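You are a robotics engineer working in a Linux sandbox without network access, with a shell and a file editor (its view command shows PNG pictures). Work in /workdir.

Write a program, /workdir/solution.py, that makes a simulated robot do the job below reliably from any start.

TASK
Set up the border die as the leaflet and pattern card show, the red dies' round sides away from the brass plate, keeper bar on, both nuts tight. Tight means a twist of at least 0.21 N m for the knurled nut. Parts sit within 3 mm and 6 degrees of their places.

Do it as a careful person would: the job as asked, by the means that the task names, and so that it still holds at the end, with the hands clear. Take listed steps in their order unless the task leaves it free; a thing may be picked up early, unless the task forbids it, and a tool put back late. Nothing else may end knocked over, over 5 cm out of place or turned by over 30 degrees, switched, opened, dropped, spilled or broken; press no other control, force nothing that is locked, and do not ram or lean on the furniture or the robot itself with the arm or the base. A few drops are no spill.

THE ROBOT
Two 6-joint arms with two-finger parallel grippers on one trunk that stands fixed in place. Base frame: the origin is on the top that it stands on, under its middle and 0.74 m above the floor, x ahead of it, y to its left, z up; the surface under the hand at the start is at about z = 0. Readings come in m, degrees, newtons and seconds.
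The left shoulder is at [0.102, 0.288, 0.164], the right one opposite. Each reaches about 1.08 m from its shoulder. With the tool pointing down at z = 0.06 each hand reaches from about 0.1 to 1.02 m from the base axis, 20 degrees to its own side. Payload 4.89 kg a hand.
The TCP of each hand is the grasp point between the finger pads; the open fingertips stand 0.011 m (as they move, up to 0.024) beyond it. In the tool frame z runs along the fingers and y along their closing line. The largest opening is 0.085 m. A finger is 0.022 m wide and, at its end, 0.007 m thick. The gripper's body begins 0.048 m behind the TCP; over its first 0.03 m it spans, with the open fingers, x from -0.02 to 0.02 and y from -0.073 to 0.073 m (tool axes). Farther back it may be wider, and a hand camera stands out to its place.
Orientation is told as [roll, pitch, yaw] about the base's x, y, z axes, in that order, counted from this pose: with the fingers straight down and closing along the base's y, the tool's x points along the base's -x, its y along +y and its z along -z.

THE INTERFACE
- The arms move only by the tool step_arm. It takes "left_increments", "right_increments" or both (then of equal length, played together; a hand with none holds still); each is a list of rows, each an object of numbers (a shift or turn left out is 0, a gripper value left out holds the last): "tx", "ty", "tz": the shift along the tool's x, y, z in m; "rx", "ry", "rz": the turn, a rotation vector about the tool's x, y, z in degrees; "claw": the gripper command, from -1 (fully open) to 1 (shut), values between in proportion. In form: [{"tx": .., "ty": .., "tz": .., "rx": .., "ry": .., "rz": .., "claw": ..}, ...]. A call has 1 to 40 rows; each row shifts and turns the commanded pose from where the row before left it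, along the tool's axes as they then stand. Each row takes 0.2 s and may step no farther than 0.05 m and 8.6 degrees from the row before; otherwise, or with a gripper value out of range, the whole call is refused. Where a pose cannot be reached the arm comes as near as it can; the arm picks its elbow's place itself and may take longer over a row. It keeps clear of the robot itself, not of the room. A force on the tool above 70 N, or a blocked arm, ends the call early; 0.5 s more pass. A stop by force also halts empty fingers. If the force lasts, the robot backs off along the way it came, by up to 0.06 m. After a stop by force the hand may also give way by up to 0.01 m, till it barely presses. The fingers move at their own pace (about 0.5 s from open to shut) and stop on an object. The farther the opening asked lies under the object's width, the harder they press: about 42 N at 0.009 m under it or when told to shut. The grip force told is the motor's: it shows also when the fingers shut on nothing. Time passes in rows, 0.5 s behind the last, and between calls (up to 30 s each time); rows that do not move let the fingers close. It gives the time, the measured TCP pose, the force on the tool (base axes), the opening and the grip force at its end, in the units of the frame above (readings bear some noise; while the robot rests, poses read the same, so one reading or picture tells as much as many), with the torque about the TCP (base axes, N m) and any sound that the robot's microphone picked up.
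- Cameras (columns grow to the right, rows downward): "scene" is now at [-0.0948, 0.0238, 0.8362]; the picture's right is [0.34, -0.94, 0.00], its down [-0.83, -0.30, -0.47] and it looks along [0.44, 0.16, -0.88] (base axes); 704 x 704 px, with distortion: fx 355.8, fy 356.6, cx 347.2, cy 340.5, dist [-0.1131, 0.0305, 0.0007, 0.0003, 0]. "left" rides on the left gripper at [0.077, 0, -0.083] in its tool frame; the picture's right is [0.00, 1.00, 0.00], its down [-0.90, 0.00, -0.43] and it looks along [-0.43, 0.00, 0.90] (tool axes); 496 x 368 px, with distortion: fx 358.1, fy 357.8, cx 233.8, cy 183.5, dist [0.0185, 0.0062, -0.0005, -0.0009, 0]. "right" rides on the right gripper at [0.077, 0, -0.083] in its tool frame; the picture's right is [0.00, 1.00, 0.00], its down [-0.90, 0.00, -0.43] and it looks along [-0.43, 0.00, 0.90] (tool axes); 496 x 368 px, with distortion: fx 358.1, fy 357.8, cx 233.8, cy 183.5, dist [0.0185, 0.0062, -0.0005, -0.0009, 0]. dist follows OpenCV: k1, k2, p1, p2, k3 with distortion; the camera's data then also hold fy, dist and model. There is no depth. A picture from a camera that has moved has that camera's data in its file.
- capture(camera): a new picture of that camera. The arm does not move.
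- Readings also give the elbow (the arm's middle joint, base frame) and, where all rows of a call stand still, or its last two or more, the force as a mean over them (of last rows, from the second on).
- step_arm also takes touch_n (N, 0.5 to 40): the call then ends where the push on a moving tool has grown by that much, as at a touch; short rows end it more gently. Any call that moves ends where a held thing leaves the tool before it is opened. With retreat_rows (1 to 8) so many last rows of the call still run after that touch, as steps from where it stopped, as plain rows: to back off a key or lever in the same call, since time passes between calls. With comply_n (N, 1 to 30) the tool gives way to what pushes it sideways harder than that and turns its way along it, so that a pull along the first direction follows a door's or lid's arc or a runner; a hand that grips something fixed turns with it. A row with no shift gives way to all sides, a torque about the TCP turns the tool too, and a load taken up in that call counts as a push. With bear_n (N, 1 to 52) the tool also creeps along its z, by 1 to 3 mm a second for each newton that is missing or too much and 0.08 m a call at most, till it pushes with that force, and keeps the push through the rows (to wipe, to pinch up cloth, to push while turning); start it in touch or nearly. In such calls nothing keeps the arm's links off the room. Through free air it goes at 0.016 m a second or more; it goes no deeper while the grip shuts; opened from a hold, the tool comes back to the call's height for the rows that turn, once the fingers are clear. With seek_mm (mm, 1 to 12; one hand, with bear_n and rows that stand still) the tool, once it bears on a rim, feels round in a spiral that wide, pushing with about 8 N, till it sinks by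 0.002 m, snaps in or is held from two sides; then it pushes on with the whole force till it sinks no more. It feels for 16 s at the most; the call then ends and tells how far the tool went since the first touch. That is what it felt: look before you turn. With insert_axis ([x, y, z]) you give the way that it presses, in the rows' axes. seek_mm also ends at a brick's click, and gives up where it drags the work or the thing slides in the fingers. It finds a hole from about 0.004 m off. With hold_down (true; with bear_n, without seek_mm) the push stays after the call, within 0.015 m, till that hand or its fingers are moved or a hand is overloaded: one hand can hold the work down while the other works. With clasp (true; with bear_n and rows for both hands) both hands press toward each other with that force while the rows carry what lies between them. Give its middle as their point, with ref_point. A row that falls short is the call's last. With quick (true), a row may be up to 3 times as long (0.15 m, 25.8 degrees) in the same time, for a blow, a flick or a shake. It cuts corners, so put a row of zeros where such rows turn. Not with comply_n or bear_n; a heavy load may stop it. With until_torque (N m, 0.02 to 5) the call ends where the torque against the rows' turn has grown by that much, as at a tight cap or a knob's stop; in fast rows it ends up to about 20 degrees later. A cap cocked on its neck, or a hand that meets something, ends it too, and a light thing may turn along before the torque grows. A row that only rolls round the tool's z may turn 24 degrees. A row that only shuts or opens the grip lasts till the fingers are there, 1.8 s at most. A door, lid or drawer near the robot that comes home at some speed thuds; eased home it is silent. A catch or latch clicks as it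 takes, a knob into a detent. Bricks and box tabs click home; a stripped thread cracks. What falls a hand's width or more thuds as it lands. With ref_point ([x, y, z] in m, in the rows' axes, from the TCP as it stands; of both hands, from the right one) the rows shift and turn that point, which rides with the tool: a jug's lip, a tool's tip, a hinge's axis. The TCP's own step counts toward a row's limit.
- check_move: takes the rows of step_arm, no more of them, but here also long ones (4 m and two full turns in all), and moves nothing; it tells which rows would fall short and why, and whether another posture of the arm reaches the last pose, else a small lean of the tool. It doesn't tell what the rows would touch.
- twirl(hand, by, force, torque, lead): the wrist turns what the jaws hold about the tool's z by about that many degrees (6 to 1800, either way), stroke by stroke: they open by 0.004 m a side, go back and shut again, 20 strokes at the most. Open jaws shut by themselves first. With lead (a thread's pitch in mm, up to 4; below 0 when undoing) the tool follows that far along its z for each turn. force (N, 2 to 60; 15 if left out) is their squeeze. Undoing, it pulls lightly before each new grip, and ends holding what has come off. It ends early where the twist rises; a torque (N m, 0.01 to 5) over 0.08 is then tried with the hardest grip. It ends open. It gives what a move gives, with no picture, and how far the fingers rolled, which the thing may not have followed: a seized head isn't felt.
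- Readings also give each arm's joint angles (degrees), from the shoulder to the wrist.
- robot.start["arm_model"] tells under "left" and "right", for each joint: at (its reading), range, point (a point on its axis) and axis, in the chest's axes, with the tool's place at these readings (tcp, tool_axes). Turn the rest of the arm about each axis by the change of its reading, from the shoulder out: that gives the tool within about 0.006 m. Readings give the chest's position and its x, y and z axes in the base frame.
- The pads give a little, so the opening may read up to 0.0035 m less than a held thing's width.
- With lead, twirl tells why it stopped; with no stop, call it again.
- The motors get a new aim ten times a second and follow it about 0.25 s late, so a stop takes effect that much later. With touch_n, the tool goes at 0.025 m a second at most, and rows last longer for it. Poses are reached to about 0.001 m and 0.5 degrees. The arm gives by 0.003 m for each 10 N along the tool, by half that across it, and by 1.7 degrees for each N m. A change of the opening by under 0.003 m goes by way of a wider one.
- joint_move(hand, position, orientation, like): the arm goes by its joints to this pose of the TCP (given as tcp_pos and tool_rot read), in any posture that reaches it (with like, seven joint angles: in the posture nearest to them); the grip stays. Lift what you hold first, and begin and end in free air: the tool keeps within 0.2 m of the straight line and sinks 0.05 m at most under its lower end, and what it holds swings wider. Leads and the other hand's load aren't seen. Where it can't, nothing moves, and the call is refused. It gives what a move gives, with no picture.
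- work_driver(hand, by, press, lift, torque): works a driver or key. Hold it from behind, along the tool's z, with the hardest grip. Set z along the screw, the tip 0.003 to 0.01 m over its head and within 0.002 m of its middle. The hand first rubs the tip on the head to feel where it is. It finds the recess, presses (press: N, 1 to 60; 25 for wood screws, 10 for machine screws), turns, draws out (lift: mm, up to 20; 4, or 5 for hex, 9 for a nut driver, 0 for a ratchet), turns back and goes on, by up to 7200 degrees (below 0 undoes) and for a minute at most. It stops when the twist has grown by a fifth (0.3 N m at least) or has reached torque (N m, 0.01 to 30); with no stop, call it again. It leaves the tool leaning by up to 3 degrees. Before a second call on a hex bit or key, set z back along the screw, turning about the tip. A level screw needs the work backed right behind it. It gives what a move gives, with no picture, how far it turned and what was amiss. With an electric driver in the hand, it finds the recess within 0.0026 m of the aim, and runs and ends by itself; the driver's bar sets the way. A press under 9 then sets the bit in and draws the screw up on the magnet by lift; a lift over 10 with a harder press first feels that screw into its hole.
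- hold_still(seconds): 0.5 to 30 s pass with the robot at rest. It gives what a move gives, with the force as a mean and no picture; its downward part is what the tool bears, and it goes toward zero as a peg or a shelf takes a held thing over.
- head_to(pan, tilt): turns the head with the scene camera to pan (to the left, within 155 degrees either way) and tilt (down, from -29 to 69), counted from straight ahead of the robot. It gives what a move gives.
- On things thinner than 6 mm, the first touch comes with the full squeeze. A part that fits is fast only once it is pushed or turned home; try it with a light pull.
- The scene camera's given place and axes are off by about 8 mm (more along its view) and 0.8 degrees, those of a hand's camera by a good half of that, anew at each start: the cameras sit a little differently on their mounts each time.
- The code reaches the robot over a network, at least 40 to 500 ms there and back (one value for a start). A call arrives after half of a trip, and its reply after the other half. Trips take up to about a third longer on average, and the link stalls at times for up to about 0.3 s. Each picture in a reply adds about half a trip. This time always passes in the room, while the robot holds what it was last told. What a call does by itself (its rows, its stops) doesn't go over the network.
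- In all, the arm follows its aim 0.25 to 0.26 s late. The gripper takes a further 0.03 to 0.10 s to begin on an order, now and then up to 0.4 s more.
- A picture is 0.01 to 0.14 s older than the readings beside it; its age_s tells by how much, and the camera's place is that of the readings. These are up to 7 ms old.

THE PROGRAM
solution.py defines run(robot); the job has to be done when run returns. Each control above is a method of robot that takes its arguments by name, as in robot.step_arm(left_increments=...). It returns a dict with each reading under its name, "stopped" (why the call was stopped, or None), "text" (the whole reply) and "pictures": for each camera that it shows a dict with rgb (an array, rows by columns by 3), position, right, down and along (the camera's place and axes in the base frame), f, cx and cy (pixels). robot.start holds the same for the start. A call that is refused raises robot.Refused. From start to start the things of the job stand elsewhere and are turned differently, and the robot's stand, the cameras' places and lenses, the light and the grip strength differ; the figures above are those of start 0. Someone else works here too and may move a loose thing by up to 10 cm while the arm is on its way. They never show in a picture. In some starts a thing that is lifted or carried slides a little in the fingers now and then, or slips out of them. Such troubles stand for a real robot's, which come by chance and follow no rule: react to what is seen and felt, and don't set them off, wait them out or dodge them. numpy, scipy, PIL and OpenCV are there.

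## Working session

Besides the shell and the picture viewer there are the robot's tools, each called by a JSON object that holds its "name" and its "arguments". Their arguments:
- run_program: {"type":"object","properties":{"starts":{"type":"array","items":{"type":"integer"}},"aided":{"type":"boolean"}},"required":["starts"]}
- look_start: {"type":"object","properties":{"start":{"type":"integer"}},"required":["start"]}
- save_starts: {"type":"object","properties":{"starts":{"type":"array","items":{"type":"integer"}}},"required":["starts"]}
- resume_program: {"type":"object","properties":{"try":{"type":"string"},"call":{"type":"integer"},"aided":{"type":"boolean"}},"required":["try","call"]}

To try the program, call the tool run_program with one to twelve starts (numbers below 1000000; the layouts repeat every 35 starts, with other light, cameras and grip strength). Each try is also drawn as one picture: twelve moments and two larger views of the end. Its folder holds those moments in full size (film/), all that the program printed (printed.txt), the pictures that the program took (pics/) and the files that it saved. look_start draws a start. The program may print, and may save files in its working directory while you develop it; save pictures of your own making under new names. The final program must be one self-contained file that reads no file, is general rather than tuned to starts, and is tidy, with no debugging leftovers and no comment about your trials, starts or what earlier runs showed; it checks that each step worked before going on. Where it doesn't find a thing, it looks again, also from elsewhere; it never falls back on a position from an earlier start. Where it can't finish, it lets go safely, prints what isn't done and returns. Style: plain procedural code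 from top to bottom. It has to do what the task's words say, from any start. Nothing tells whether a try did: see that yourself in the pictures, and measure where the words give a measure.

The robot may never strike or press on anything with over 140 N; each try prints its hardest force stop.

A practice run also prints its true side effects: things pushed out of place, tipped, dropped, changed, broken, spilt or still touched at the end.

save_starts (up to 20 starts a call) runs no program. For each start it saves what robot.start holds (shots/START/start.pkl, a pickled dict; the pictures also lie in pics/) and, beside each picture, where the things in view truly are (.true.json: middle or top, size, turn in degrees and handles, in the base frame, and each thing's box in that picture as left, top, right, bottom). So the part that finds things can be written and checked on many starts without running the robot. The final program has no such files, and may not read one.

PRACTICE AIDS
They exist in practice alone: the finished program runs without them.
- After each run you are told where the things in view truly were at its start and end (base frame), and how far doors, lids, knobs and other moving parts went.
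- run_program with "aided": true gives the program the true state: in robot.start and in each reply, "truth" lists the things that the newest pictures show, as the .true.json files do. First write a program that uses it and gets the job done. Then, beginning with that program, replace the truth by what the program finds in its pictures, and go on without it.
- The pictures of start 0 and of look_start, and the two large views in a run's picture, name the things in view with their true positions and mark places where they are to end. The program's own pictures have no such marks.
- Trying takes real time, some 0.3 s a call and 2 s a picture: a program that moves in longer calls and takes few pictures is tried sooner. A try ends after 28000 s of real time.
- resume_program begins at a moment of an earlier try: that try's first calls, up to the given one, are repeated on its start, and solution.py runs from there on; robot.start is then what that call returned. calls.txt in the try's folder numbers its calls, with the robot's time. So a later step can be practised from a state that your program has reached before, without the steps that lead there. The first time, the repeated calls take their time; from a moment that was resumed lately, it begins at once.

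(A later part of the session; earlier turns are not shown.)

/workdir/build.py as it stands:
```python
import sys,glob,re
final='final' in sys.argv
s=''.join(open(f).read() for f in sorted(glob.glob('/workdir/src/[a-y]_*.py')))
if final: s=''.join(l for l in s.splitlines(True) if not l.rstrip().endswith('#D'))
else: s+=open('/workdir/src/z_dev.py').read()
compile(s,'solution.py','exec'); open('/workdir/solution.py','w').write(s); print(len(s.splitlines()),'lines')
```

```bash
cd /workdir && wc -l src/*.py && cat drops.sh && ls runs | tail -20
```

```text
   97 src/a_head.py
   68 src/b_models.py
  113 src/c_pictures.py
  132 src/d_find.py
  180 src/e_fit.py
  227 src/f_move.py
  613 src/g_job.py
  109 src/z_dev.py
 1539 total
#!/bin/bash
sed -i "s/^DROPS = .*#DROPS/DROPS = {$1}  #DROPS/" /workdir/src/z_dev.py; cd /workdir; python build.py
020_start16
020_start18
020_start24
020_start34
020_start5
020_start9
021_start34
021_start5
021_start6
021_start9
022_start10
022_start11
022_start12
022_start8
023_start11
024_start11
024_start12
024_start13
024_start14
024_start15
```

```bash
cd /workdir && cat src/a_head.py src/b_models.py src/c_pictures.py
```

```text
"""Sets up the border die: nine dies into the holder, the keeper bar over them, both nuts tight.

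Lengths are in m and angles in degrees. A pose of a hand is (x, y, z, yaw, tilt): the fingers always
close along a level line, and a positive tilt points them toward the side of the hand's camera.
A thing has a place (the middle of its underside) and axes; the round side of a red die is its +y.
The holder's x runs along its pockets and its +y points away from the brass plate.
"""
import re
from itertools import product
from types import SimpleNamespace

import cv2
import numpy as np
from scipy.optimize import least_squares
from scipy.spatial.distance import cdist
from scipy.spatial.transform import Rotation

# The pattern card from end to end, and the pockets in the leaflet's order.
PATTERN = ("red", "yellow", "red", "blue", "green", "blue", "red", "yellow", "red")
POCKET_ORDER = (4, 3, 5, 1, 7, 2, 6, 0, 8)

# The parts.
PITCH, STUD_X = 0.027, 0.152
HOLDER_LENGTH, HOLDER_WIDTH, HOLDER_TOP, POCKET_FLOOR = 0.344, 0.056, 0.028, 0.010
BOSS_TOP, STUD_TOP = 0.034, 0.068
SHANK_WIDTH, SHANK_TOP, HEAD_WIDTH, DIE_TOP = 0.0197, 0.024, 0.0138, 0.050
HEAD_MIDDLE = 0.038
KEEPER_LENGTH, KEEPER_WIDTH, KEEPER_TOP = 0.336, 0.034, 0.010
NUT_WIDTH, NUT_TOP, NUT_TRAVEL, THREAD_MM = 0.0286, 0.013, 0.0073, 1.25
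TWIST_NEEDED, TWIST_SURE, TWIST_AIM = 0.21, 0.25, 0.29
PAPER_TOP = 0.27

# The robot.
HANDS = ("left", "right")
BASE = {"left": np.array([0.06, 0.42]), "right": np.array([0.06, -0.42])}
SIDE = {"left": 1, "right": -1}
POLE = np.array([0.0, 0.0])
POLE_PARTS = [(0, 0, 0.024, 1.0), (0, 0, 0.056, 0.04), (0.04, 0, 0.028, 0.115)]
FINGERTIP, PAD_HALF = 0.024, 0.011
CAMERA_PLACE, CAMERA_VIEW = np.array([0.077, 0.0, -0.083]), np.array([-0.43, 0.0, 0.903])
CARRY_HEIGHT, BACK_OFF = 0.135, 0.086

# The map of the table top, as seen from above.
CELL, MAP_CORNER, MAP_SHAPE = 0.004, np.array([-0.24, -1.0]), (260, 450)
UP = np.array([0.0, 0.0, 1.0])


# ---------------------------------------------------------------- geometry

def wrap(angle, period=360):
    return (angle + period / 2) % period - period / 2


def heading(angle):
    return np.array([np.cos(np.radians(angle)), np.sin(np.radians(angle)), 0.0])


def bearing(vector):
    return np.degrees(np.arctan2(vector[1], vector[0]))


def turned(yaw, pitch=0.0, roll=0.0):
    return Rotation.from_euler("xyz", [roll, pitch, yaw], degrees=True).as_matrix()


def tool_axes(yaw, tilt=0.0, roll=0.0):
    return turned(yaw, tilt, roll) * [-1, 1, -1]


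def apart(a, b):
    """Distance as seen from above."""
    return np.linalg.norm(np.asarray(a)[..., :2] - np.asarray(b)[..., :2], axis=-1)


def new_thing(kind, place, axes=None, measured=False):
    return SimpleNamespace(kind=kind, place=np.array(place, float), measured=measured, astray=False,
                           axes=np.eye(3) if axes is None else axes)


def yaw_of(thing):
    return bearing(thing.axes[:, 0])


def point_of(thing, x, y=0.0, z=0.0):
    return thing.place + thing.axes @ [x, y, z]


def head_of(thing):
    """The middle of a die's coloured head; of other things, their place."""
    return point_of(thing, 0, 0, HEAD_MIDDLE) if thing.kind in PATTERN else thing.place


def over_bar(bar, points, length, width):
    local = (np.asarray(points) - bar.place) @ bar.axes
    return (abs(local[..., 0]) < length / 2) & (abs(local[..., 1]) < width / 2)


# ---------------------------------------------------------------- edge models of the parts
# A model has a row for each point on an edge: the point, the edge's direction, the normals of
# the two faces that meet there, and whether the edge shows only as an outline.

def box_outline(length, width, x=0.0):
    return np.array([[-1, -1], [1, -1], [1, 1], [-1, 1]]) * [length / 2, width / 2] + [x, 0]


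def round_outline(width, x=0.0, corners=24):
    return np.array([heading(360 * i / corners)[:2] * width / 2 + [x, 0] for i in range(corners)])


def edge_rows(start, end, normal, other_normal, spacing, outline_only=False):
    length = np.linalg.norm(end - start)
    count = max(1, int(length / spacing))
    return [np.r_[start + (end - start) * (i + 1) / (count + 1), (end - start) / length, normal,
                  other_normal, outline_only] for i in range(count)]


def sides_of(outline):
    """The start, end and outward normal of each side of an anticlockwise outline."""
    corners = np.c_[outline, np.zeros(len(outline))]
    ends = np.roll(corners, -1, axis=0)
    normals = np.cross(ends - corners, UP)
    return list(zip(corners, ends, normals / np.linalg.norm(normals, axis=1)[:, None]))


def prism_edges(outline, bottom, top, spacing, with_foot=True):
    rows, sides = [], sides_of(outline)
    for i, (start, end, normal) in enumerate(sides):
        before = sides[i - 1][2]
        rows += edge_rows(start + top * UP, end + top * UP, normal, UP, spacing)
        if with_foot:
            rows += edge_rows(start + bottom * UP, end + bottom * UP, normal, -UP, spacing)
        rows += edge_rows(start + bottom * UP, start + top * UP, normal, before, spacing,
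                          normal @ before > 0.5)
    return rows


def hole_edges(outline, top, spacing):
    return [row for start, end, normal in sides_of(outline)
            for row in edge_rows(start + top * UP, end + top * UP, UP, -normal, spacing)]


def build_models():
    half = HEAD_WIDTH / 2
    dee = np.array([[-half, -half], [half, -half]] + [heading(a)[:2] * half for a in range(0, 181, 18)])
    shank = prism_edges(box_outline(SHANK_WIDTH, SHANK_WIDTH), 0, SHANK_TOP, 0.003)
    square_die = shank + prism_edges(box_outline(HEAD_WIDTH, HEAD_WIDTH), SHANK_TOP, DIE_TOP, 0.003)
    holder = prism_edges(box_outline(HOLDER_LENGTH, HOLDER_WIDTH), 0, HOLDER_TOP, 0.005, False)
    keeper = prism_edges(box_outline(KEEPER_LENGTH, KEEPER_WIDTH), 0, KEEPER_TOP, 0.005, False)
    for x in PITCH * np.arange(-4, 5):
        holder += hole_edges(box_outline(0.0232, 0.0232, x), HOLDER_TOP, 0.005)
        keeper += hole_edges(box_outline(0.0182, 0.0182, x), KEEPER_TOP, 0.004)
    for x in (-STUD_X, STUD_X):
        holder += prism_edges(round_outline(0.025, x), HOLDER_TOP, BOSS_TOP, 0.007, False)
        holder += prism_edges(round_outline(0.0078, x, 12), BOSS_TOP, STUD_TOP, 0.004, False)
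        keeper += hole_edges(round_outline(0.0114, x, 12), KEEPER_TOP, 0.004)
    nut = prism_edges(round_outline(NUT_WIDTH, 0, 32), 0, NUT_TOP, 0.004)
    nut += hole_edges(round_outline(0.0085, 0, 16), NUT_TOP, 0.004)
    models = dict.fromkeys(("blue", "green", "yellow", "white"), square_die)
    models.update(red=shank + prism_edges(dee, SHANK_TOP, DIE_TOP, 0.003), nut=nut, keeper=keeper, holder=holder)
    return {kind: np.array(rows) for kind, rows in models.items()}


MODELS = build_models()


# ---------------------------------------------------------------- pictures

def given_axes(picture):
    u, _, v = np.linalg.svd(np.array([picture["right"], picture["down"], picture["along"]]).T)
    return u @ v


def make_view(job, camera, picture, given_place):
    """A picture with its camera's data and with its pixels sorted by colour, as against the table's wood."""
    image = cv2.GaussianBlur(picture["rgb"].astype(np.float32), (0, 0), 0.5)
    level = np.log(image + 4)
    red, blue, light = level[..., 0] - level[..., 1], level[..., 2] - level[..., 1], level[..., 1]
    brown = (red - blue > 0.42) & (red - blue < 1.0) & (red > 0.05) & (red < 0.4)
    if brown.mean() > 0.05 or camera not in job.wood_colour:
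        job.wood_colour[camera] = [np.median(channel[brown]) for channel in (red, blue, light)]
    red, blue, light = (c - wood for c, wood in zip((red, blue, light), job.wood_colour[camera]))
    grey = (red < -0.08) & (red > -0.35) & (blue > 0.17) & (blue < 0.6)
    masks = {
        "wood": (abs(red) < 0.11) & (abs(blue) < 0.16) & (light > -0.8) & (light < 0.5),
        "red": (red > 0.3) & (blue > -0.25 * red) | (red > 0.14) & (blue > 0.14),
        "nut": (red > 0.17) & (blue < -0.3 * red) | (red > -0.1) & (blue < 0.15) & (blue > -0.35) & (light > 0.5),
        "yellow": (red > -0.28) & ((red < 0.1) & (blue < -0.4) | (red < -0.04) & (blue < -0.12) & (light > 0.4)),
        "blue": (red < -0.3) & (blue > 0.62),
        "green": (red < -0.36) & (blue < 0.28),
        "white": grey & (light > 0.3),
        "brass": (red > -0.1) & (red < 0.3) & (blue < -0.3),
        "dark": (light < 0.0) & (blue > 0.17),
    }
    clear = np.pad(np.ones(np.subtract(light.shape, 8), np.float32), 4)
    return SimpleNamespace(camera=camera, image=image, masks=masks, light=light, clear=clear, mount=job.mount[camera],
                           given_place=np.array(given_place), given_axes=given_axes(picture),
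                           lens=np.array([picture[key] for key in ("f", "fy", "cx", "cy")]),
                           dist=np.array(picture["dist"], float))


def camera_of(view):
    """The camera's place and axes, corrected for the way it sits on its mount."""
    return (view.given_place + view.given_axes @ view.mount[:3],
            view.given_axes @ Rotation.from_rotvec(view.mount[3:]).as_matrix())


def project(view, points):
    """Pixels of points; those behind or far beside the camera come out far outside the picture."""
    place, axes = camera_of(view)
    local = (np.atleast_2d(points) - place) @ axes
    x, y = (np.clip(local[..., i] / np.maximum(local[..., 2], 1e-3), -3, 3) for i in (0, 1))
    k1, k2, p1, p2, k3 = view.dist
    square = np.minimum(x * x + y * y, 3.0)
    gain = 1 + square * (k1 + square * (k2 + square * k3))
    bent = np.stack([x * gain + 2 * p1 * x * y + p2 * (square + 2 * x * x),
                     y * gain + p1 * (square + 2 * y * y) + 2 * p2 * x * y], axis=-1)
    return bent * view.lens[:2] + view.lens[2:]


def point_at_height(view, pixel, height):
    fx, fy, cx, cy = view.lens
    matrix = np.array([[fx, 0, cx], [0, fy, cy], [0, 0, 1]])
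    place, axes = camera_of(view)
    ray = axes @ np.r_[cv2.undistortPoints(np.array([[pixel]], float), matrix, view.dist).ravel(), 1]
    return place + ray * (height - place[2]) / min(ray[2], -1e-3)


def sample(image, pixels):
    """The image's values at an array of pixels; zero outside of it."""
    grid = np.asarray(pixels, np.float32)
    values = cv2.remap(image.astype(np.float32, copy=False), grid.reshape(-1, grid.shape[-2], 2), None,
                       cv2.INTER_LINEAR)
    return values.reshape(grid.shape[:-1] + image.shape[2:])


def share(view, colour, points):
    """The share of these points that show the colour."""
    return sample(view.masks[colour], project(view, points)).mean()


def ring(middle, radius):
    return np.asarray(middle) + radius * np.array([heading(a) for a in range(0, 360, 15)])


def map_points(height):
    rows, columns = np.indices(MAP_SHAPE)
    return np.dstack([MAP_CORNER[0] + CELL * rows, MAP_CORNER[1] + CELL * columns, np.full(MAP_SHAPE, height)])


def map_value(grid, points):
    cells = np.clip(np.round((np.asarray(points)[..., :2] - MAP_CORNER) / CELL), 0, np.array(MAP_SHAPE) - 1)
    return grid[cells[..., 0].astype(int), cells[..., 1].astype(int)]


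def from_above(view, colour, height):
    return sample(view.masks[colour], project(view, map_points(height)))


def disc(width):
    return cv2.getStructuringElement(cv2.MORPH_ELLIPSE, (int(width) | 1, int(width) | 1))


def look(job, camera):
    picture = job.robot.capture(camera=camera)["pictures"][camera]
    if camera == "scene":
        return make_view(job, camera, picture, picture["position"])
    pose = pose_of(job, camera)
    view = make_view(job, camera, picture, pose[:3] + given_axes(picture) @ job.camera_offset[camera])
    points = gripper_points(job.now[camera + "_grip_width"])
    for side in (-1, 1):
        for front, back in ((0.03, -0.014), (-0.012, -0.05)):
            finger = points[(side * points[:, 1] > 0) & (points[:, 2] < front) & (points[:, 2] > back)]
            outline = project(view, pose[:3] + finger @ tool_axes(*pose[3:]).T)
            cv2.fillConvexPoly(view.clear, cv2.convexHull(outline.astype(np.int32)), 0)
    dev_view(job, view)  #D
    return view
```

```bash
cd /workdir && cat src/f_move.py
```

```text
# ---------------------------------------------------------------- room for the arm

def gripper_points(opening):
    """Points on the skin of the fingers, the gripper's body, its camera and the wrist, in the tool frame."""
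    inner = opening / 2
    tip = FINGERTIP - 0.013 * max(0.0, (opening - 0.035) / 0.05) ** 1.5
    points = [(x, y, z) for x in (0.05, 0.075, 0.1) for y in (-0.025, 0, 0.025) for z in (-0.065, -0.11)]
    for z in np.r_[np.linspace(tip, 0.003, 4), np.arange(-0.005, -0.11, -0.008)]:
        thick = np.interp(z, (-0.036, -0.013), (0.02, PAD_HALF))
        outer = np.interp(z, (-0.07, -0.048, -0.036, -0.023, -0.013, tip - 0.008, tip),
                          (0.075, max(0.06, inner + 0.035), *(inner + np.array([0.038, 0.033, 0.014, 0.012, 0.0075]))))
        points += [(x, side * outer, z) for x in (-thick, 0, thick) for side in (-1, 1)]
        points += [(x, side * (inner if z > -0.04 else outer / 3), z) for x in (-thick, thick) for side in (-1, 1)]
    for z in np.arange(-0.08, -0.26, -0.018):
        points += [np.interp(z, (-0.25, -0.17), (0.065, 0.047)) * heading(angle) + z * UP for angle in range(0, 360, 30)]
    return np.array(points)


def arm_shape(hand, pose):
    """The bearing of the arm's plane, its wrist's distance from the base, its stretch, elbow and forearm end."""
    along = tool_axes(*pose[3:])[:, 2]
    wrist = pose[:3] - 0.242 * along
    shoulder = np.r_[BASE[hand], 0.164]
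    radius = apart(wrist, shoulder)
    plane = bearing(wrist - shoulder) + SIDE[hand] * np.degrees(np.arcsin(min(1.0, 0.133 / radius)))
    link = np.cross(heading(plane + 90), along)
    end = wrist + 0.1 * link / np.linalg.norm(link) - shoulder
    out, up = end @ heading(plane), end[2]
    stretch = np.hypot(out, up)
    rise = np.arctan2(up, out) + np.arccos(np.clip((0.425 ** 2 + stretch ** 2 - 0.392 ** 2) / (0.85 * stretch), -1, 1))
    elbow = shoulder + 0.425 * (np.cos(rise) * heading(plane) + np.sin(rise) * UP)
    return SimpleNamespace(plane=plane, radius=radius, stretch=stretch, elbow=elbow,
                           end=shoulder + out * heading(plane) + up * UP)


def obstacles(job, hand, but=None):
    """What is in a hand's way, as upright cylinders (x, y, radius, top); the other arm counts as parked."""
    other = BASE[HANDS[hand == "left"]]
    found = POLE_PARTS + [(*BASE[hand], 0.075, 0.25), (*other, 0.075, 1.0), (*other * [0.8, 0.67], 0.07, 1.0)]
    for x in np.linspace(-0.162, 0.162, 37):
        found += [(*point_of(job.holder, x, y)[:2], 0.012, HOLDER_TOP) for y in (-0.017, 0, 0.017)]
    for side in (-1, 1):
        found += [(*point_of(job.holder, side * STUD_X)[:2], 0.013, STUD_TOP),
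                  (*point_of(job.holder, side * 0.185)[:2], 0.014, 0.012)]
    loose = [thing for thing in job.things + [job.keeper]
             if thing and not (but and thing.kind == but.kind and apart(thing.place, head_of(but)) < 0.025)]
    for thing in loose + job.seated:
        foot = HOLDER_TOP if thing.astray else thing.place[2]
        if thing.kind == "keeper":
            found += [(*point_of(thing, x)[:2], 0.018, foot + KEEPER_TOP) for x in np.linspace(-0.155, 0.155, 32)]
        elif thing.kind == "nut":
            found.append((*thing.place[:2], 0.015, foot + NUT_TOP))
        else:
            found.append((*thing.place[:2], 0.0095 if foot > 0.005 else 0.013, foot + DIE_TOP))
    return np.array(found)


def room_at(job, cylinders, points):
    """The least distance of these points from the things, the leaflet, the card and the wall."""
    cylinders = cylinders[cylinders[:, 3] > points[:, 2].min() - 0.03]
    beside = cdist(points[:, :2], cylinders[:, :2]) - cylinders[:, 2]
    things = np.maximum(beside, points[:, 2:] - cylinders[:, 3]).min()
    paper = np.maximum(0.9 * (before_backdrop(job, points) + 0.45 * points[:, 2]), points[:, 2] - PAPER_TOP).min()
    return min(things, paper, points[:, 1].min() - job.wall)


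def room_for(job, hand, pose, points, cylinders):
    """The room that the arm has at this pose; below zero if it would touch something or is out of reach."""
    arm = arm_shape(hand, pose)
    if arm.radius < 0.2 or arm.stretch > 0.805 or abs(arm.plane) > 165:
        return -1.0
    return min(room_at(job, cylinders, pose[:3] + points @ tool_axes(*pose[3:]).T),
               min(arm.elbow[1], arm.end[1]) - 0.07 - job.wall)


# ---------------------------------------------------------------- moving

def pose_of(job, hand):
    _, tilt, yaw = job.now[hand + "_tool_rot"]
    return unwound(hand, np.r_[job.now[hand + "_tcp_pos"], yaw, tilt])


def unwound(hand, pose):
    """The pose with its yaw counted the way that the wrist can turn."""
    plane = arm_shape(hand, pose).plane
    return np.r_[pose[:3], plane + wrap(pose[3] - plane), pose[4]]


def raised(pose, by):
    return pose + [0, 0, by, 0, 0]


def backed(pose, by):
    return np.r_[pose[:3] - by * tool_axes(*pose[3:])[:, 2], pose[3:]]


def poses_along(corners, step=0.04, turn=8.0):
    poses = []
    for start, end in zip(corners, corners[1:]):
        count = int(max(np.linalg.norm((end - start)[:3]) / step, np.linalg.norm((end - start)[3:]) / turn)) + 1
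        poses += [start + (end - start) * (i + 1) / count for i in range(count)]
    return poses


def rows_through(job, hand, poses):
    roll, tilt, yaw = job.now[hand + "_tool_rot"]
    place, axes, rows = np.array(job.now[hand + "_tcp_pos"]), tool_axes(yaw, tilt, roll), []
    for pose in poses:
        next_axes = tool_axes(*pose[3:])
        row = np.r_[(pose[:3] - place) @ axes, Rotation.from_matrix(axes.T @ next_axes).as_rotvec(degrees=True)]
        rows.append(dict(zip(("tx", "ty", "tz", "rx", "ry", "rz"), row.tolist())))
        place, axes = pose[:3], next_axes
    return rows


def play(job, hand, rows, **options):
    job.now = job.robot.step_arm(**{hand + "_increments": rows}, **options)
    return job.now["stopped"] is None


def claw_for(opening):
    return float(np.clip(1 - 2 * opening / 0.085, -1, 1))


def set_opening(job, hand, opening):
    play(job, hand, [{"claw": claw_for(opening)}])
    return job.now[hand + "_grip_width"]


def drive(job, hand, corners, step=0.04, rest=0, opening=None, **options):
    """Moves through the corners; tells whether the hand got to the last one."""
    rows = rows_through(job, hand, poses_along([pose_of(job, hand)] + list(corners), step)) + [{}] * rest
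    if opening is not None:
        rows[0]["claw"] = claw_for(opening)
    for first in range(0, len(rows), 40):
        if not play(job, hand, rows[first:first + 40], **options):
            return False
    return np.linalg.norm((pose_of(job, hand) - corners[-1])[:3]) < 0.02


def move(job, hand, pose, **options):
    """A straight move that turns the hand the short way."""
    yaw = pose_of(job, hand)[3]
    return drive(job, hand, [np.r_[pose[:3], yaw + wrap(pose[3] - yaw), pose[4]]], **options)


def settle(job, hand, pose):
    """Moves gently to a pose and corrects what is left of the error; gives up at a touch."""
    for _ in range(4):
        if not move(job, hand, pose, step=0.01, touch_n=10):
            return False
        error = pose_of(job, hand) - pose
        if apart(error, [0, 0]) < 0.0004 and abs(error[2]) < 0.001 and abs(wrap(error[3])) < 0.3:
            break
    return True


def rows_short(job, hand, corners):
    """How many rows of this way remain from the first one that the arm can't do; zero if it can do all."""
    rows = rows_through(job, hand, poses_along([pose_of(job, hand)] + list(corners), 0.4, 90))
    short = re.search(r"fall short\D*(\d*)", job.robot.check_move(**{hand + "_increments": rows})["text"])
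    return max(1, len(rows) + 1 - int(short[1] or 1)) if short else 0


def in_the_open(job, pose):
    """The pose, shifted away from the pole, the arms' bases and the leaflet to where the hand can turn."""
    place = pose[:2] - [max(0, 0.14 - before_backdrop(job, pose)) * (pose[2] < 0.3), 0]
    for middle, distance in ((POLE, 0.2), (BASE["left"], 0.32), (BASE["right"], 0.32)):
        place = middle + (place - middle) * max(1, distance / apart(place, middle))
    return np.r_[place, pose[2:]]


def routes(job, hand, start, end):
    """Ways from one pose to another: straight, by the open, or round the arm's base; low ones first."""
    azimuth = (bearing(start[:2] - BASE[hand]) + bearing(end[:2] - BASE[hand])) / 2
    for height in (CARRY_HEIGHT, 0.22, 0.36):
        up, down = (raised(pose, max(0, height - pose[2])) for pose in (start, end))
        out, back = in_the_open(job, up), in_the_open(job, down)
        yield [up, down, end]
        yield [up, out, back, down, end]
        for hub in (BASE[hand] + 0.36 * heading(azimuth)[:2], [0.3, 0.25 * BASE[hand][1]]):
            yield [up, out, np.r_[hub, (out + back)[2:] / 2], back, down, end]
            yield [up, out, np.r_[hub, out[2:]], np.r_[hub, back[2:]], back, down, end]


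def find_route(job, hand, end, points, cylinders, onward=()):
    """The corners of a free way to a pose from which the onward poses are in reach too, or None."""
    start, end = pose_of(job, hand), unwound(hand, end)
    onward = [np.r_[pose[:3], end[3] + wrap(pose[3] - end[3]), pose[4]] for pose in onward]
    needed = min(0.008, room_for(job, hand, start, points, cylinders) - 0.002,
                 room_for(job, hand, end, points, cylinders) - 0.002)
    refusals = 0
    for route in routes(job, hand, start, end):
        corners = [b for a, b in zip([start] + route, route) if abs(b - a).max() > 0.002] or [end]
        if all(room_for(job, hand, pose, points, cylinders) > needed for pose in poses_along([start] + corners, 0.03, 15)):
            short, refusals = rows_short(job, hand, corners + onward), refusals + 1
            if not short:
                return corners
            if short <= len(onward) or refusals == 7:
                break
    return None


def travel(job, hand, poses, opening):
    """Takes an empty hand to the first of these poses that it can get to."""
    points, cylinders = gripper_points(opening), obstacles(job, hand)
    for pose in poses:
        route = room_for(job, hand, pose, points, cylinders) > 0.01 and find_route(job, hand, pose, points, cylinders)
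        if route:
            return drive(job, hand, route, rest=2, opening=opening)
    return False


def park(job, hand, outward=-5):
    """Stands an arm upright over its base, out of the other arm's way and out of the head's view."""
    poses = [np.r_[BASE[hand] + 0.3 * heading(SIDE[hand] * (angle - 26))[:2], 0.62, SIDE[hand] * angle, 0]
             for angle in (outward, 20, -5, -20)]
    job.parked[hand] = travel(job, hand, poses, 0.05)


def look_at(job, hand, point, distance, attitudes):
    """A picture of a point from that far, at the first of the attitudes (yaw, tilt) that is in reach."""
    poses = [np.r_[point - tool_axes(*attitude) @ (CAMERA_PLACE + distance * CAMERA_VIEW), attitude]
             for attitude in attitudes]
    return look(job, hand) if travel(job, hand, poses, 0.085) else None
```

```bash
cd /workdir && sed -n 1,330p src/g_job.py
```

```text
# ---------------------------------------------------------------- getting to know the table

def holder_views(job, hand, scale):
    """Pictures of the holder from straight above, along it both ways at both ends, and from its near side."""
    holder, views = job.holder, []
    front = wrap(yaw_of(holder) + 90, 180)
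    for x, distance, yaws, tilts in ((0, 0.27, (0, 25, -25, -50, 50), (25, 15)), (0.1, 0.19, (90, 70), (0,)),
                                     (-0.1, 0.19, (90, 70), (0,)), (0, 0.32, (0, 25, -25), (0, 15)),
                                     (-0.1, 0.19, (-90, -70), (0,)), (0.1, 0.19, (-90, -70), (0,))):
        middle = holder.place + x * heading(front + 90) + HOLDER_TOP * UP
        attitudes = [(front + yaw, tilt) for tilt in tilts for yaw in yaws]
        views.append(look_at(job, hand, middle, distance * scale, attitudes))
    return [view for view in views if view]


def calibrate(job, hand):
    """Finds the holder's exact pose, as this hand reaches it, together with the mount of the hand's camera."""
    for scale in (1, 1.2, 1.4):
        job.mount[hand][:] = 0
        views = holder_views(job, hand, scale)
        if len(views) < 3:
            continue
        holder = fit_mount(views, job.holder)
        print("holder", hand, holder.place.round(4), round(yaw_of(holder), 2), "q", round(holder.quality, 2), len(views), (job.mount[hand] * 1000).round(1))  #D
        if holder.quality > 0.42:
            job.holder = job.holder_by_hand[hand] = turn_from_brass(views, holder)
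            for view in views:
                note_things(job, view)
            return
    raise RuntimeError("the holder could not be measured")


def fit_mount(views, rough):
    """Sets the camera's mount so that the views, taken in one by one, agree on the holder's pose; gives that pose."""
    corners = np.c_[box_outline(0.24, HOLDER_WIDTH), np.full(4, HOLDER_TOP)]
    holder, shown, guess = new_thing("holder", rough.place, rough.axes), [], np.zeros(9)

    def errors(values):
        views[0].mount[:] = values[:6]
        holder.place, holder.axes = np.r_[rough.place[:2] + values[6:8], 0], turned(yaw_of(rough) + np.degrees(values[8]))
        misses = [project(view, holder.place + corners @ holder.axes.T) - pixels for view, pixels in zip(views, shown)]
        return np.r_[np.ravel(misses), values[:6] / [0.004, 0.004, 0.008, 0.006, 0.006, 0.006]]

    for view in views:
        heights, pitches = ((-0.004, 0, 0.004), 0) if shown else (np.linspace(-0.02, 0.02, 11), 4)
        fits = [refine([view], measure_bar(view, holder, height, pitches), (0.01, 0.01, 0.01, 0.01, 0.01, 0.05))
                for height in heights]
        alone = max(fits, key=lambda fit: fit.support)
        print("   alone", alone.place.round(4), round(alone.quality, 2))  #D
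        shown.append(project(view, alone.place + corners @ alone.axes.T))
        guess = least_squares(errors, guess, x_scale=0.001, loss="soft_l1").x
        errors(guess)
    return refine(views, holder, (0.01, 0.01, 0.0001, 0, 0, 0.05), mount_leeway=(0.005,) * 3 + (0.01,) * 3)


def turn_from_brass(views, holder):
    """The holder, turned end for end if need be, so that the brass plate is on its -y side."""
    brass = {}
    for side in (-1, 1):
        plate = np.array([point_of(holder, x, side * HOLDER_WIDTH / 2, z)
                          for x in np.linspace(-0.04, 0.04, 17) for z in (0.01, 0.014, 0.018)])
        facing = [view for view in views
                  if side * (camera_of(view)[0] - holder.place) @ holder.axes[:, 1] > HOLDER_WIDTH / 2 + 0.03]
        brass[side] = max([share(view, "brass", plate) for view in facing], default=0.2)
    print("brass", brass)  #D
    return new_thing("holder", holder.place, holder.axes @ turned(0 if brass[-1] > brass[1] else 180), True)


def use_hand(job, hand):
    other = HANDS[hand == "left"]
    if not job.parked[other]:
        park(job, other)
    job.parked[hand] = False
    job.holder = job.holder_by_hand.get(hand, job.holder)


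def head_view(job, outward):
    """A picture from the head, with both arms upright and turned outward by about that angle."""
    for hand in sorted(HANDS, key=job.parked.get):
        park(job, hand, outward)
    job.parked = dict.fromkeys(HANDS, outward < 0)
    return look(job, "scene")


def note_parts(job, view):
    if "keeper bar" not in job.done:
        job.keeper = find_keeper(job, view) or job.keeper
    note_things(job, view)


def get_ready(job):
    """Lifts the hands, finds the holder, the leaflet and the card, and then the parts."""
    for hand in HANDS:
        pose = pose_of(job, hand)
        move(job, hand, raised(pose, max(0, 0.42 - pose[2])))
    job.now = job.robot.head_to(pan=0, tilt=65)
    note_wall(job, look(job, "scene"))
    for angle, pan, tilt in ((-5, 0, 65), (15, 0, 55), (-5, 20, 62), (15, -20, 62)):
        job.now = job.robot.head_to(pan=pan, tilt=tilt)
        view = head_view(job, angle)
        rough = find_holder(view)
        if rough:
            break
    else:
        raise RuntimeError("the holder was not found")
    job.holder = rough = measure_bar(view, rough, 0)
    note_wall(job, view)
    note_backdrop(job, view)
    for hand in HANDS:
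        use_hand(job, hand)
        calibrate(job, hand)
    view.mount[:3] += (job.holder.place - rough.place) * [1, 1, 0] @ view.given_axes
    note_backdrop(job, view)
    note_parts(job, view)
    print("rough", rough.place.round(4), round(rough.quality, 2), "wall", job.wall, "keeper", job.keeper and job.keeper.place.round(3), [(t.kind, t.place[:2].round(3).tolist()) for t in job.things])  #D
    dev_view(job, view)  #D


def failures(job, thing):
    """How often a thing has been tried in vain at its place. Close to the leaflet or the card it may be a print."""
    doubt = 2 * (not thing.measured and before_backdrop(job, thing.place) < 0.025)
    return doubt + sum(kind == thing.kind and apart(place, thing.place) < 0.025 for kind, place in job.failures)


def known(job, kind, tries):
    """The things of a kind with fewer failures than that, the most promising first."""
    things = [thing for thing in job.things + [job.keeper] if thing and thing.kind == kind and failures(job, thing) < tries]
    return sorted(things, key=lambda thing: (not thing.astray, failures(job, thing) // 2, apart(thing.place, job.focus)))


def search(job, kind, tries):
    """Looks for a kind of part with the head, then with each hand's camera all over its side of the table."""
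    print("search", kind)  #D
    for angle in (-5, 45):
        if not known(job, kind, tries):
            note_parts(job, head_view(job, angle))
    for hand in HANDS:
        spots = [(0.13, -SIDE[hand] * angle) for angle in (-40, 30, 100)]
        spots += [(0.36, -SIDE[hand] * angle) for angle in (80, 45, 10, -25)] + [(0.55, -SIDE[hand] * 50)]
        for radius, angle in spots:
            if known(job, kind, tries):
                return
            use_hand(job, hand)
            attitudes = [(angle + turn, tilt) for tilt in ((45, 30) if radius < 0.2 else (15, 0)) for turn in (0, 30, -30)]
            view = look_at(job, hand, np.r_[BASE[hand], 0] + radius * heading(angle), 0.36, attitudes)
            if view:
                note_parts(job, view)


# ---------------------------------------------------------------- picking up

def pad_pose(point, yaw, tilt):
    """The pose that puts the lowest spot of the finger pads at a point."""
    return np.r_[point + tool_axes(yaw, tilt) @ [PAD_HALF * np.sign(tilt), 0, -FINGERTIP], yaw, tilt]


def lying_grasps(die):
    """Ways to hold a lying die so that a quarter turn of the hand stands it up, or just to lay it elsewhere."""
    head = bearing(die.axes[:, 2])
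    shank, middle = (die.place + along * heading(head) - 0.008 * UP for along in (0.018, DIE_TOP / 2))
    options = [(0, pad_pose(shank, head, 50), 0.032, -40, False), (0.5, pad_pose(shank, head + 180, -40), 0.032, 50, False)]
    for turn, tilt in product(range(0, 360, 15), (0, 30, 45, 60)):
        across, askew = abs(wrap(turn, 180)) < 45, abs(wrap(turn, 90))
        if askew <= (30 if across else 15):
            options.append((5 + tilt / 45 + askew / 15, pad_pose(shank if across else middle, head + turn, tilt),
                            0.032 + askew / 3000 if across else 0.066, tilt, False))
    return options


def grasp_options(thing):
    """Ways to hold a thing: (cost, pose, opening, the hand's tilt to put it down, whether fit to seat it)."""
    yaw, turns, nut = yaw_of(thing), range(0, 360, 15), thing.kind == "nut"
    if thing.kind == "keeper":
        return [(20 * abs(x) + tilt / 10, pad_pose(point_of(thing, x, 0, 0.002), yaw + turn, tilt), 0.047, tilt, True)
                for x in (0, 0.015, -0.015, 0.03, -0.03) for turn in (0, 180) for tilt in (0, 20, 30)]
    if thing.astray:
        top = point_of(thing, 0, 0, NUT_TOP if nut else DIE_TOP)
        return [(tilt / 30 + (thing.stretch - 1) * abs(wrap(turn, 180)) / 5 + 400 * (0.011 - depth),
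                 pad_pose(np.r_[top[:2], max(top[2] - depth, 0.002)], yaw + turn + 90 * nut, tilt),
                 0.038 if nut else 0.028, 40 if nut and thing.stretch > 1.2 else tilt, False)
                for turn, tilt, depth in product(turns, (0, 30), (0.011, 0.007, 0.003))]
    if nut:
        return [(cost, pad_pose(point_of(thing, 0, 0, 0.003), turn, tilt), 0.04, tilt, tilt == 0)
                for turn in turns for tilt, cost in ((0, 0), (30, 1), (45, 1.5), (60, 2.5))]
    if thing.axes[2, 2] < 0.5:
        return lying_grasps(thing)
    options = []
    for turn in turns:
        askew = abs(wrap(turn, 90)) * thing.measured
        square = not thing.measured or turn % (180 if thing.kind == "red" else 90) == 0
        options += [(cost + askew / 15, pad_pose(point_of(thing, 0, 0, 0.027), yaw + turn, tilt),
                     0.03 if askew else 0.026, tilt, square and tilt == 0)
                    for tilt, cost in ((0, 0), (45, 1), (30, 1.4), (60, 2), (72, 3))]
    return options


def seat_yaws(job, kind, turn):
    """The hand's yaws at which it may seat a thing that it holds turned by that much."""
    turns = {"red": [turn], "nut": [0, 180, 90, 270]}.get(kind, [0, 180])
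    return [yaw_of(job.holder) + each for each in turns]


def reaches_seat(job, hand, kind, seat, turn):
    arm = arm_shape(hand, np.r_[point_of(job.holder, *seat) + 0.04 * UP, 0, 0])
    return (arm.radius > 0.235 and arm.elbow[1] - 0.09 > job.wall
            and any(abs(wrap(yaw - arm.plane)) < 170 for yaw in seat_yaws(job, kind, turn)))


def hover_over(thing, pose):
    return backed(pose, 0.15 if thing.kind == "keeper" else BACK_OFF)


def plan_grasp(job, thing, seat):
    """The best grasp of a thing that a hand can get to, with the way there; None if there is none."""
    grasps = []
    for hand in HANDS:
        cylinders = obstacles(job, hand, thing)
        for cost, pose, opening, upright, square in grasp_options(thing):
            arm, points, hover = arm_shape(hand, pose), gripper_points(opening), hover_over(thing, pose)
            twist = abs(wrap(pose[3] - arm.plane))
            if twist > 168 or (arm.radius < 0.25 and not pose[4]) or apart(pose, POLE) < 0.06:
                continue
            room = min(room_for(job, hand, each, points, cylinders) for each in (pose, hover))
            direct = square and reaches_seat(job, hand, thing.kind, seat, pose[3] - yaw_of(thing))
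            cost += 1.5 * (not direct) + 200 * max(0, 0.01 - room) + 8 * max(0, arm.stretch - 0.5) + twist / 400
            cost += (2 if thing.measured else 0.5) * job.parked[hand] + 0.003 * abs(unwound(hand, pose)[3] - pose_of(job, hand)[3])
            cost += 3 * sum(apart(hover, tried) < 0.03 and abs(wrap(hover[3] - tried[3])) < 50 for tried in job.bad_views)
            if room > 0:
                grasps.append(SimpleNamespace(cost=cost, hand=hand, thing=thing, pose=pose, hover=hover,
                                              opening=opening, upright=upright, direct=direct))
    for grasp in sorted(grasps, key=lambda each: each.cost)[:40]:
        use_hand(job, grasp.hand)
        grasp.route = find_route(job, grasp.hand, grasp.hover, gripper_points(grasp.opening), obstacles(job, grasp.hand), [grasp.pose])
        print("  plan", thing.kind, grasp.hand, grasp.pose.round(3), round(grasp.cost, 2), grasp.direct, bool(grasp.route))  #D
        if grasp.route:
            return grasp
    return None


def approach(job, thing, seat):
    """Brings a hand over a thing and measures it from there, till the hand is lined up; gives the grasp."""
    steady = False
    for looks in range(5):
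        grasp = plan_grasp(job, thing, seat)
        if grasp is None:
            break
        off = pose_of(job, grasp.hand) - unwound(grasp.hand, grasp.hover)
        if looks and np.linalg.norm(off[:3]) < 0.01 and np.linalg.norm(off[3:]) < 10:
            return grasp
        if not drive(job, grasp.hand, grasp.route, rest=2, opening=0.085 if not looks else 0.06):
            break
        view = look(job, grasp.hand)
        note_things(job, view)
        found = measure(job, view, thing)
        dev_view(job, view, found)  #D
        if found is None:
            job.bad_views.append(grasp.hover)
            break
        if steady and apart(found.place, thing.place) < 0.003:
            return grasp
        steady, thing = thing.measured, found
        if thing.kind == "keeper":
            job.keeper = thing
    job.failures.append((thing.kind, head_of(thing)))
    return None


def approach_astray(job, thing, seat):
    """Looks at a fallen part from two places above it and brings a hand over it; gives the grasp."""
    job.failures.append((thing.kind, thing.place))
    hand = min(HANDS, key=lambda each: abs(apart(thing.place, BASE[each]) - 0.42))
    use_hand(job, hand)
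    outward, views, blobs = bearing(thing.place[:2] - BASE[hand]), [], []
    for side in (-1, 1):
        point = thing.place + 0.035 * side * heading(outward + 90) + HEAD_MIDDLE * UP
        view = look_at(job, hand, point, 0.22, [(outward + turn, 25) for turn in (0, 40, -40, 80, -80)])
        near = [blob for blob in (loose_blobs(job, view, thing.kind) if view else []) if apart(blob.place, thing.place) < 0.04]
        if not near:
            forget(job, thing, 0.001 if view and thing.astray else -1)
            return None
        views.append(view)
        blobs.append(min(near, key=lambda blob: apart(blob.place, thing.place)))
    found = measure_astray(views, blobs)
    if found:
        forget(job, thing, 0.001)
        forget(job, found, 0.025)
        job.things.append(found)
    grasp = found and plan_grasp(job, found, seat)
    return grasp if grasp and drive(job, grasp.hand, grasp.route, rest=2, opening=grasp.opening) else None


def holds(job, grasp):
    return job.now[grasp.hand + "_grip_width"] > 0.006 and job.now[grasp.hand + "_finger_force"] > 5


def let_go(job, grasp):
    """Opens the fingers just enough and draws them back along themselves."""
    set_opening(job, grasp.hand, grasp.opening)
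    move(job, grasp.hand, hover_over(grasp.thing, pose_of(job, grasp.hand)), rest=2)


def take(job, grasp):
    """Goes down to the thing, closes on it and lifts it; notes how it sits in the hand."""
    hand, thing = grasp.hand, grasp.thing
    set_opening(job, hand, grasp.opening)
    if (settle(job, hand, backed(grasp.pose, 0.03 if thing.kind in PATTERN else 0.018))
            and move(job, hand, grasp.pose, step=0.005, touch_n=8)):
        settle(job, hand, grasp.pose)
    pose = pose_of(job, hand)
    if np.linalg.norm((pose - grasp.pose)[:3]) < 0.004:
        width = set_opening(job, hand, 0)
        grasp.offset = (thing.place - pose[:3]) @ tool_axes(*pose[3:]) * [1, 0, 1]
        grasp.turn = round((grasp.pose[3] - yaw_of(thing)) / 90) * 90
        grasp.direct &= abs(width - {"keeper": KEEPER_WIDTH, "nut": NUT_WIDTH}.get(thing.kind, HEAD_WIDTH)) < 0.003
        print("  took", job.now[hand + "_grip_width"], job.now[hand + "_finger_force"], grasp.offset.round(4), job.now[hand + "_ft_force"])  #D
    if not holds(job, grasp):
        job.failures.append((thing.kind, head_of(thing)))
        return False
    forget(job, new_thing(thing.kind, head_of(thing)), 0.025)
    job.keeper = None if thing.kind == "keeper" else job.keeper
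    return (move(job, hand, raised(pose, 0.01), step=0.01) and move(job, hand, raised(backed(pose, BACK_OFF), 0.003))
            and holds(job, grasp))


# ---------------------------------------------------------------- putting down

def pose_to_put(grasp, place, yaw):
    """The hand's pose at which the held thing stands upright at a place."""
    return np.r_[place - tool_axes(yaw, grasp.upright) @ grasp.offset, yaw, grasp.upright]
```

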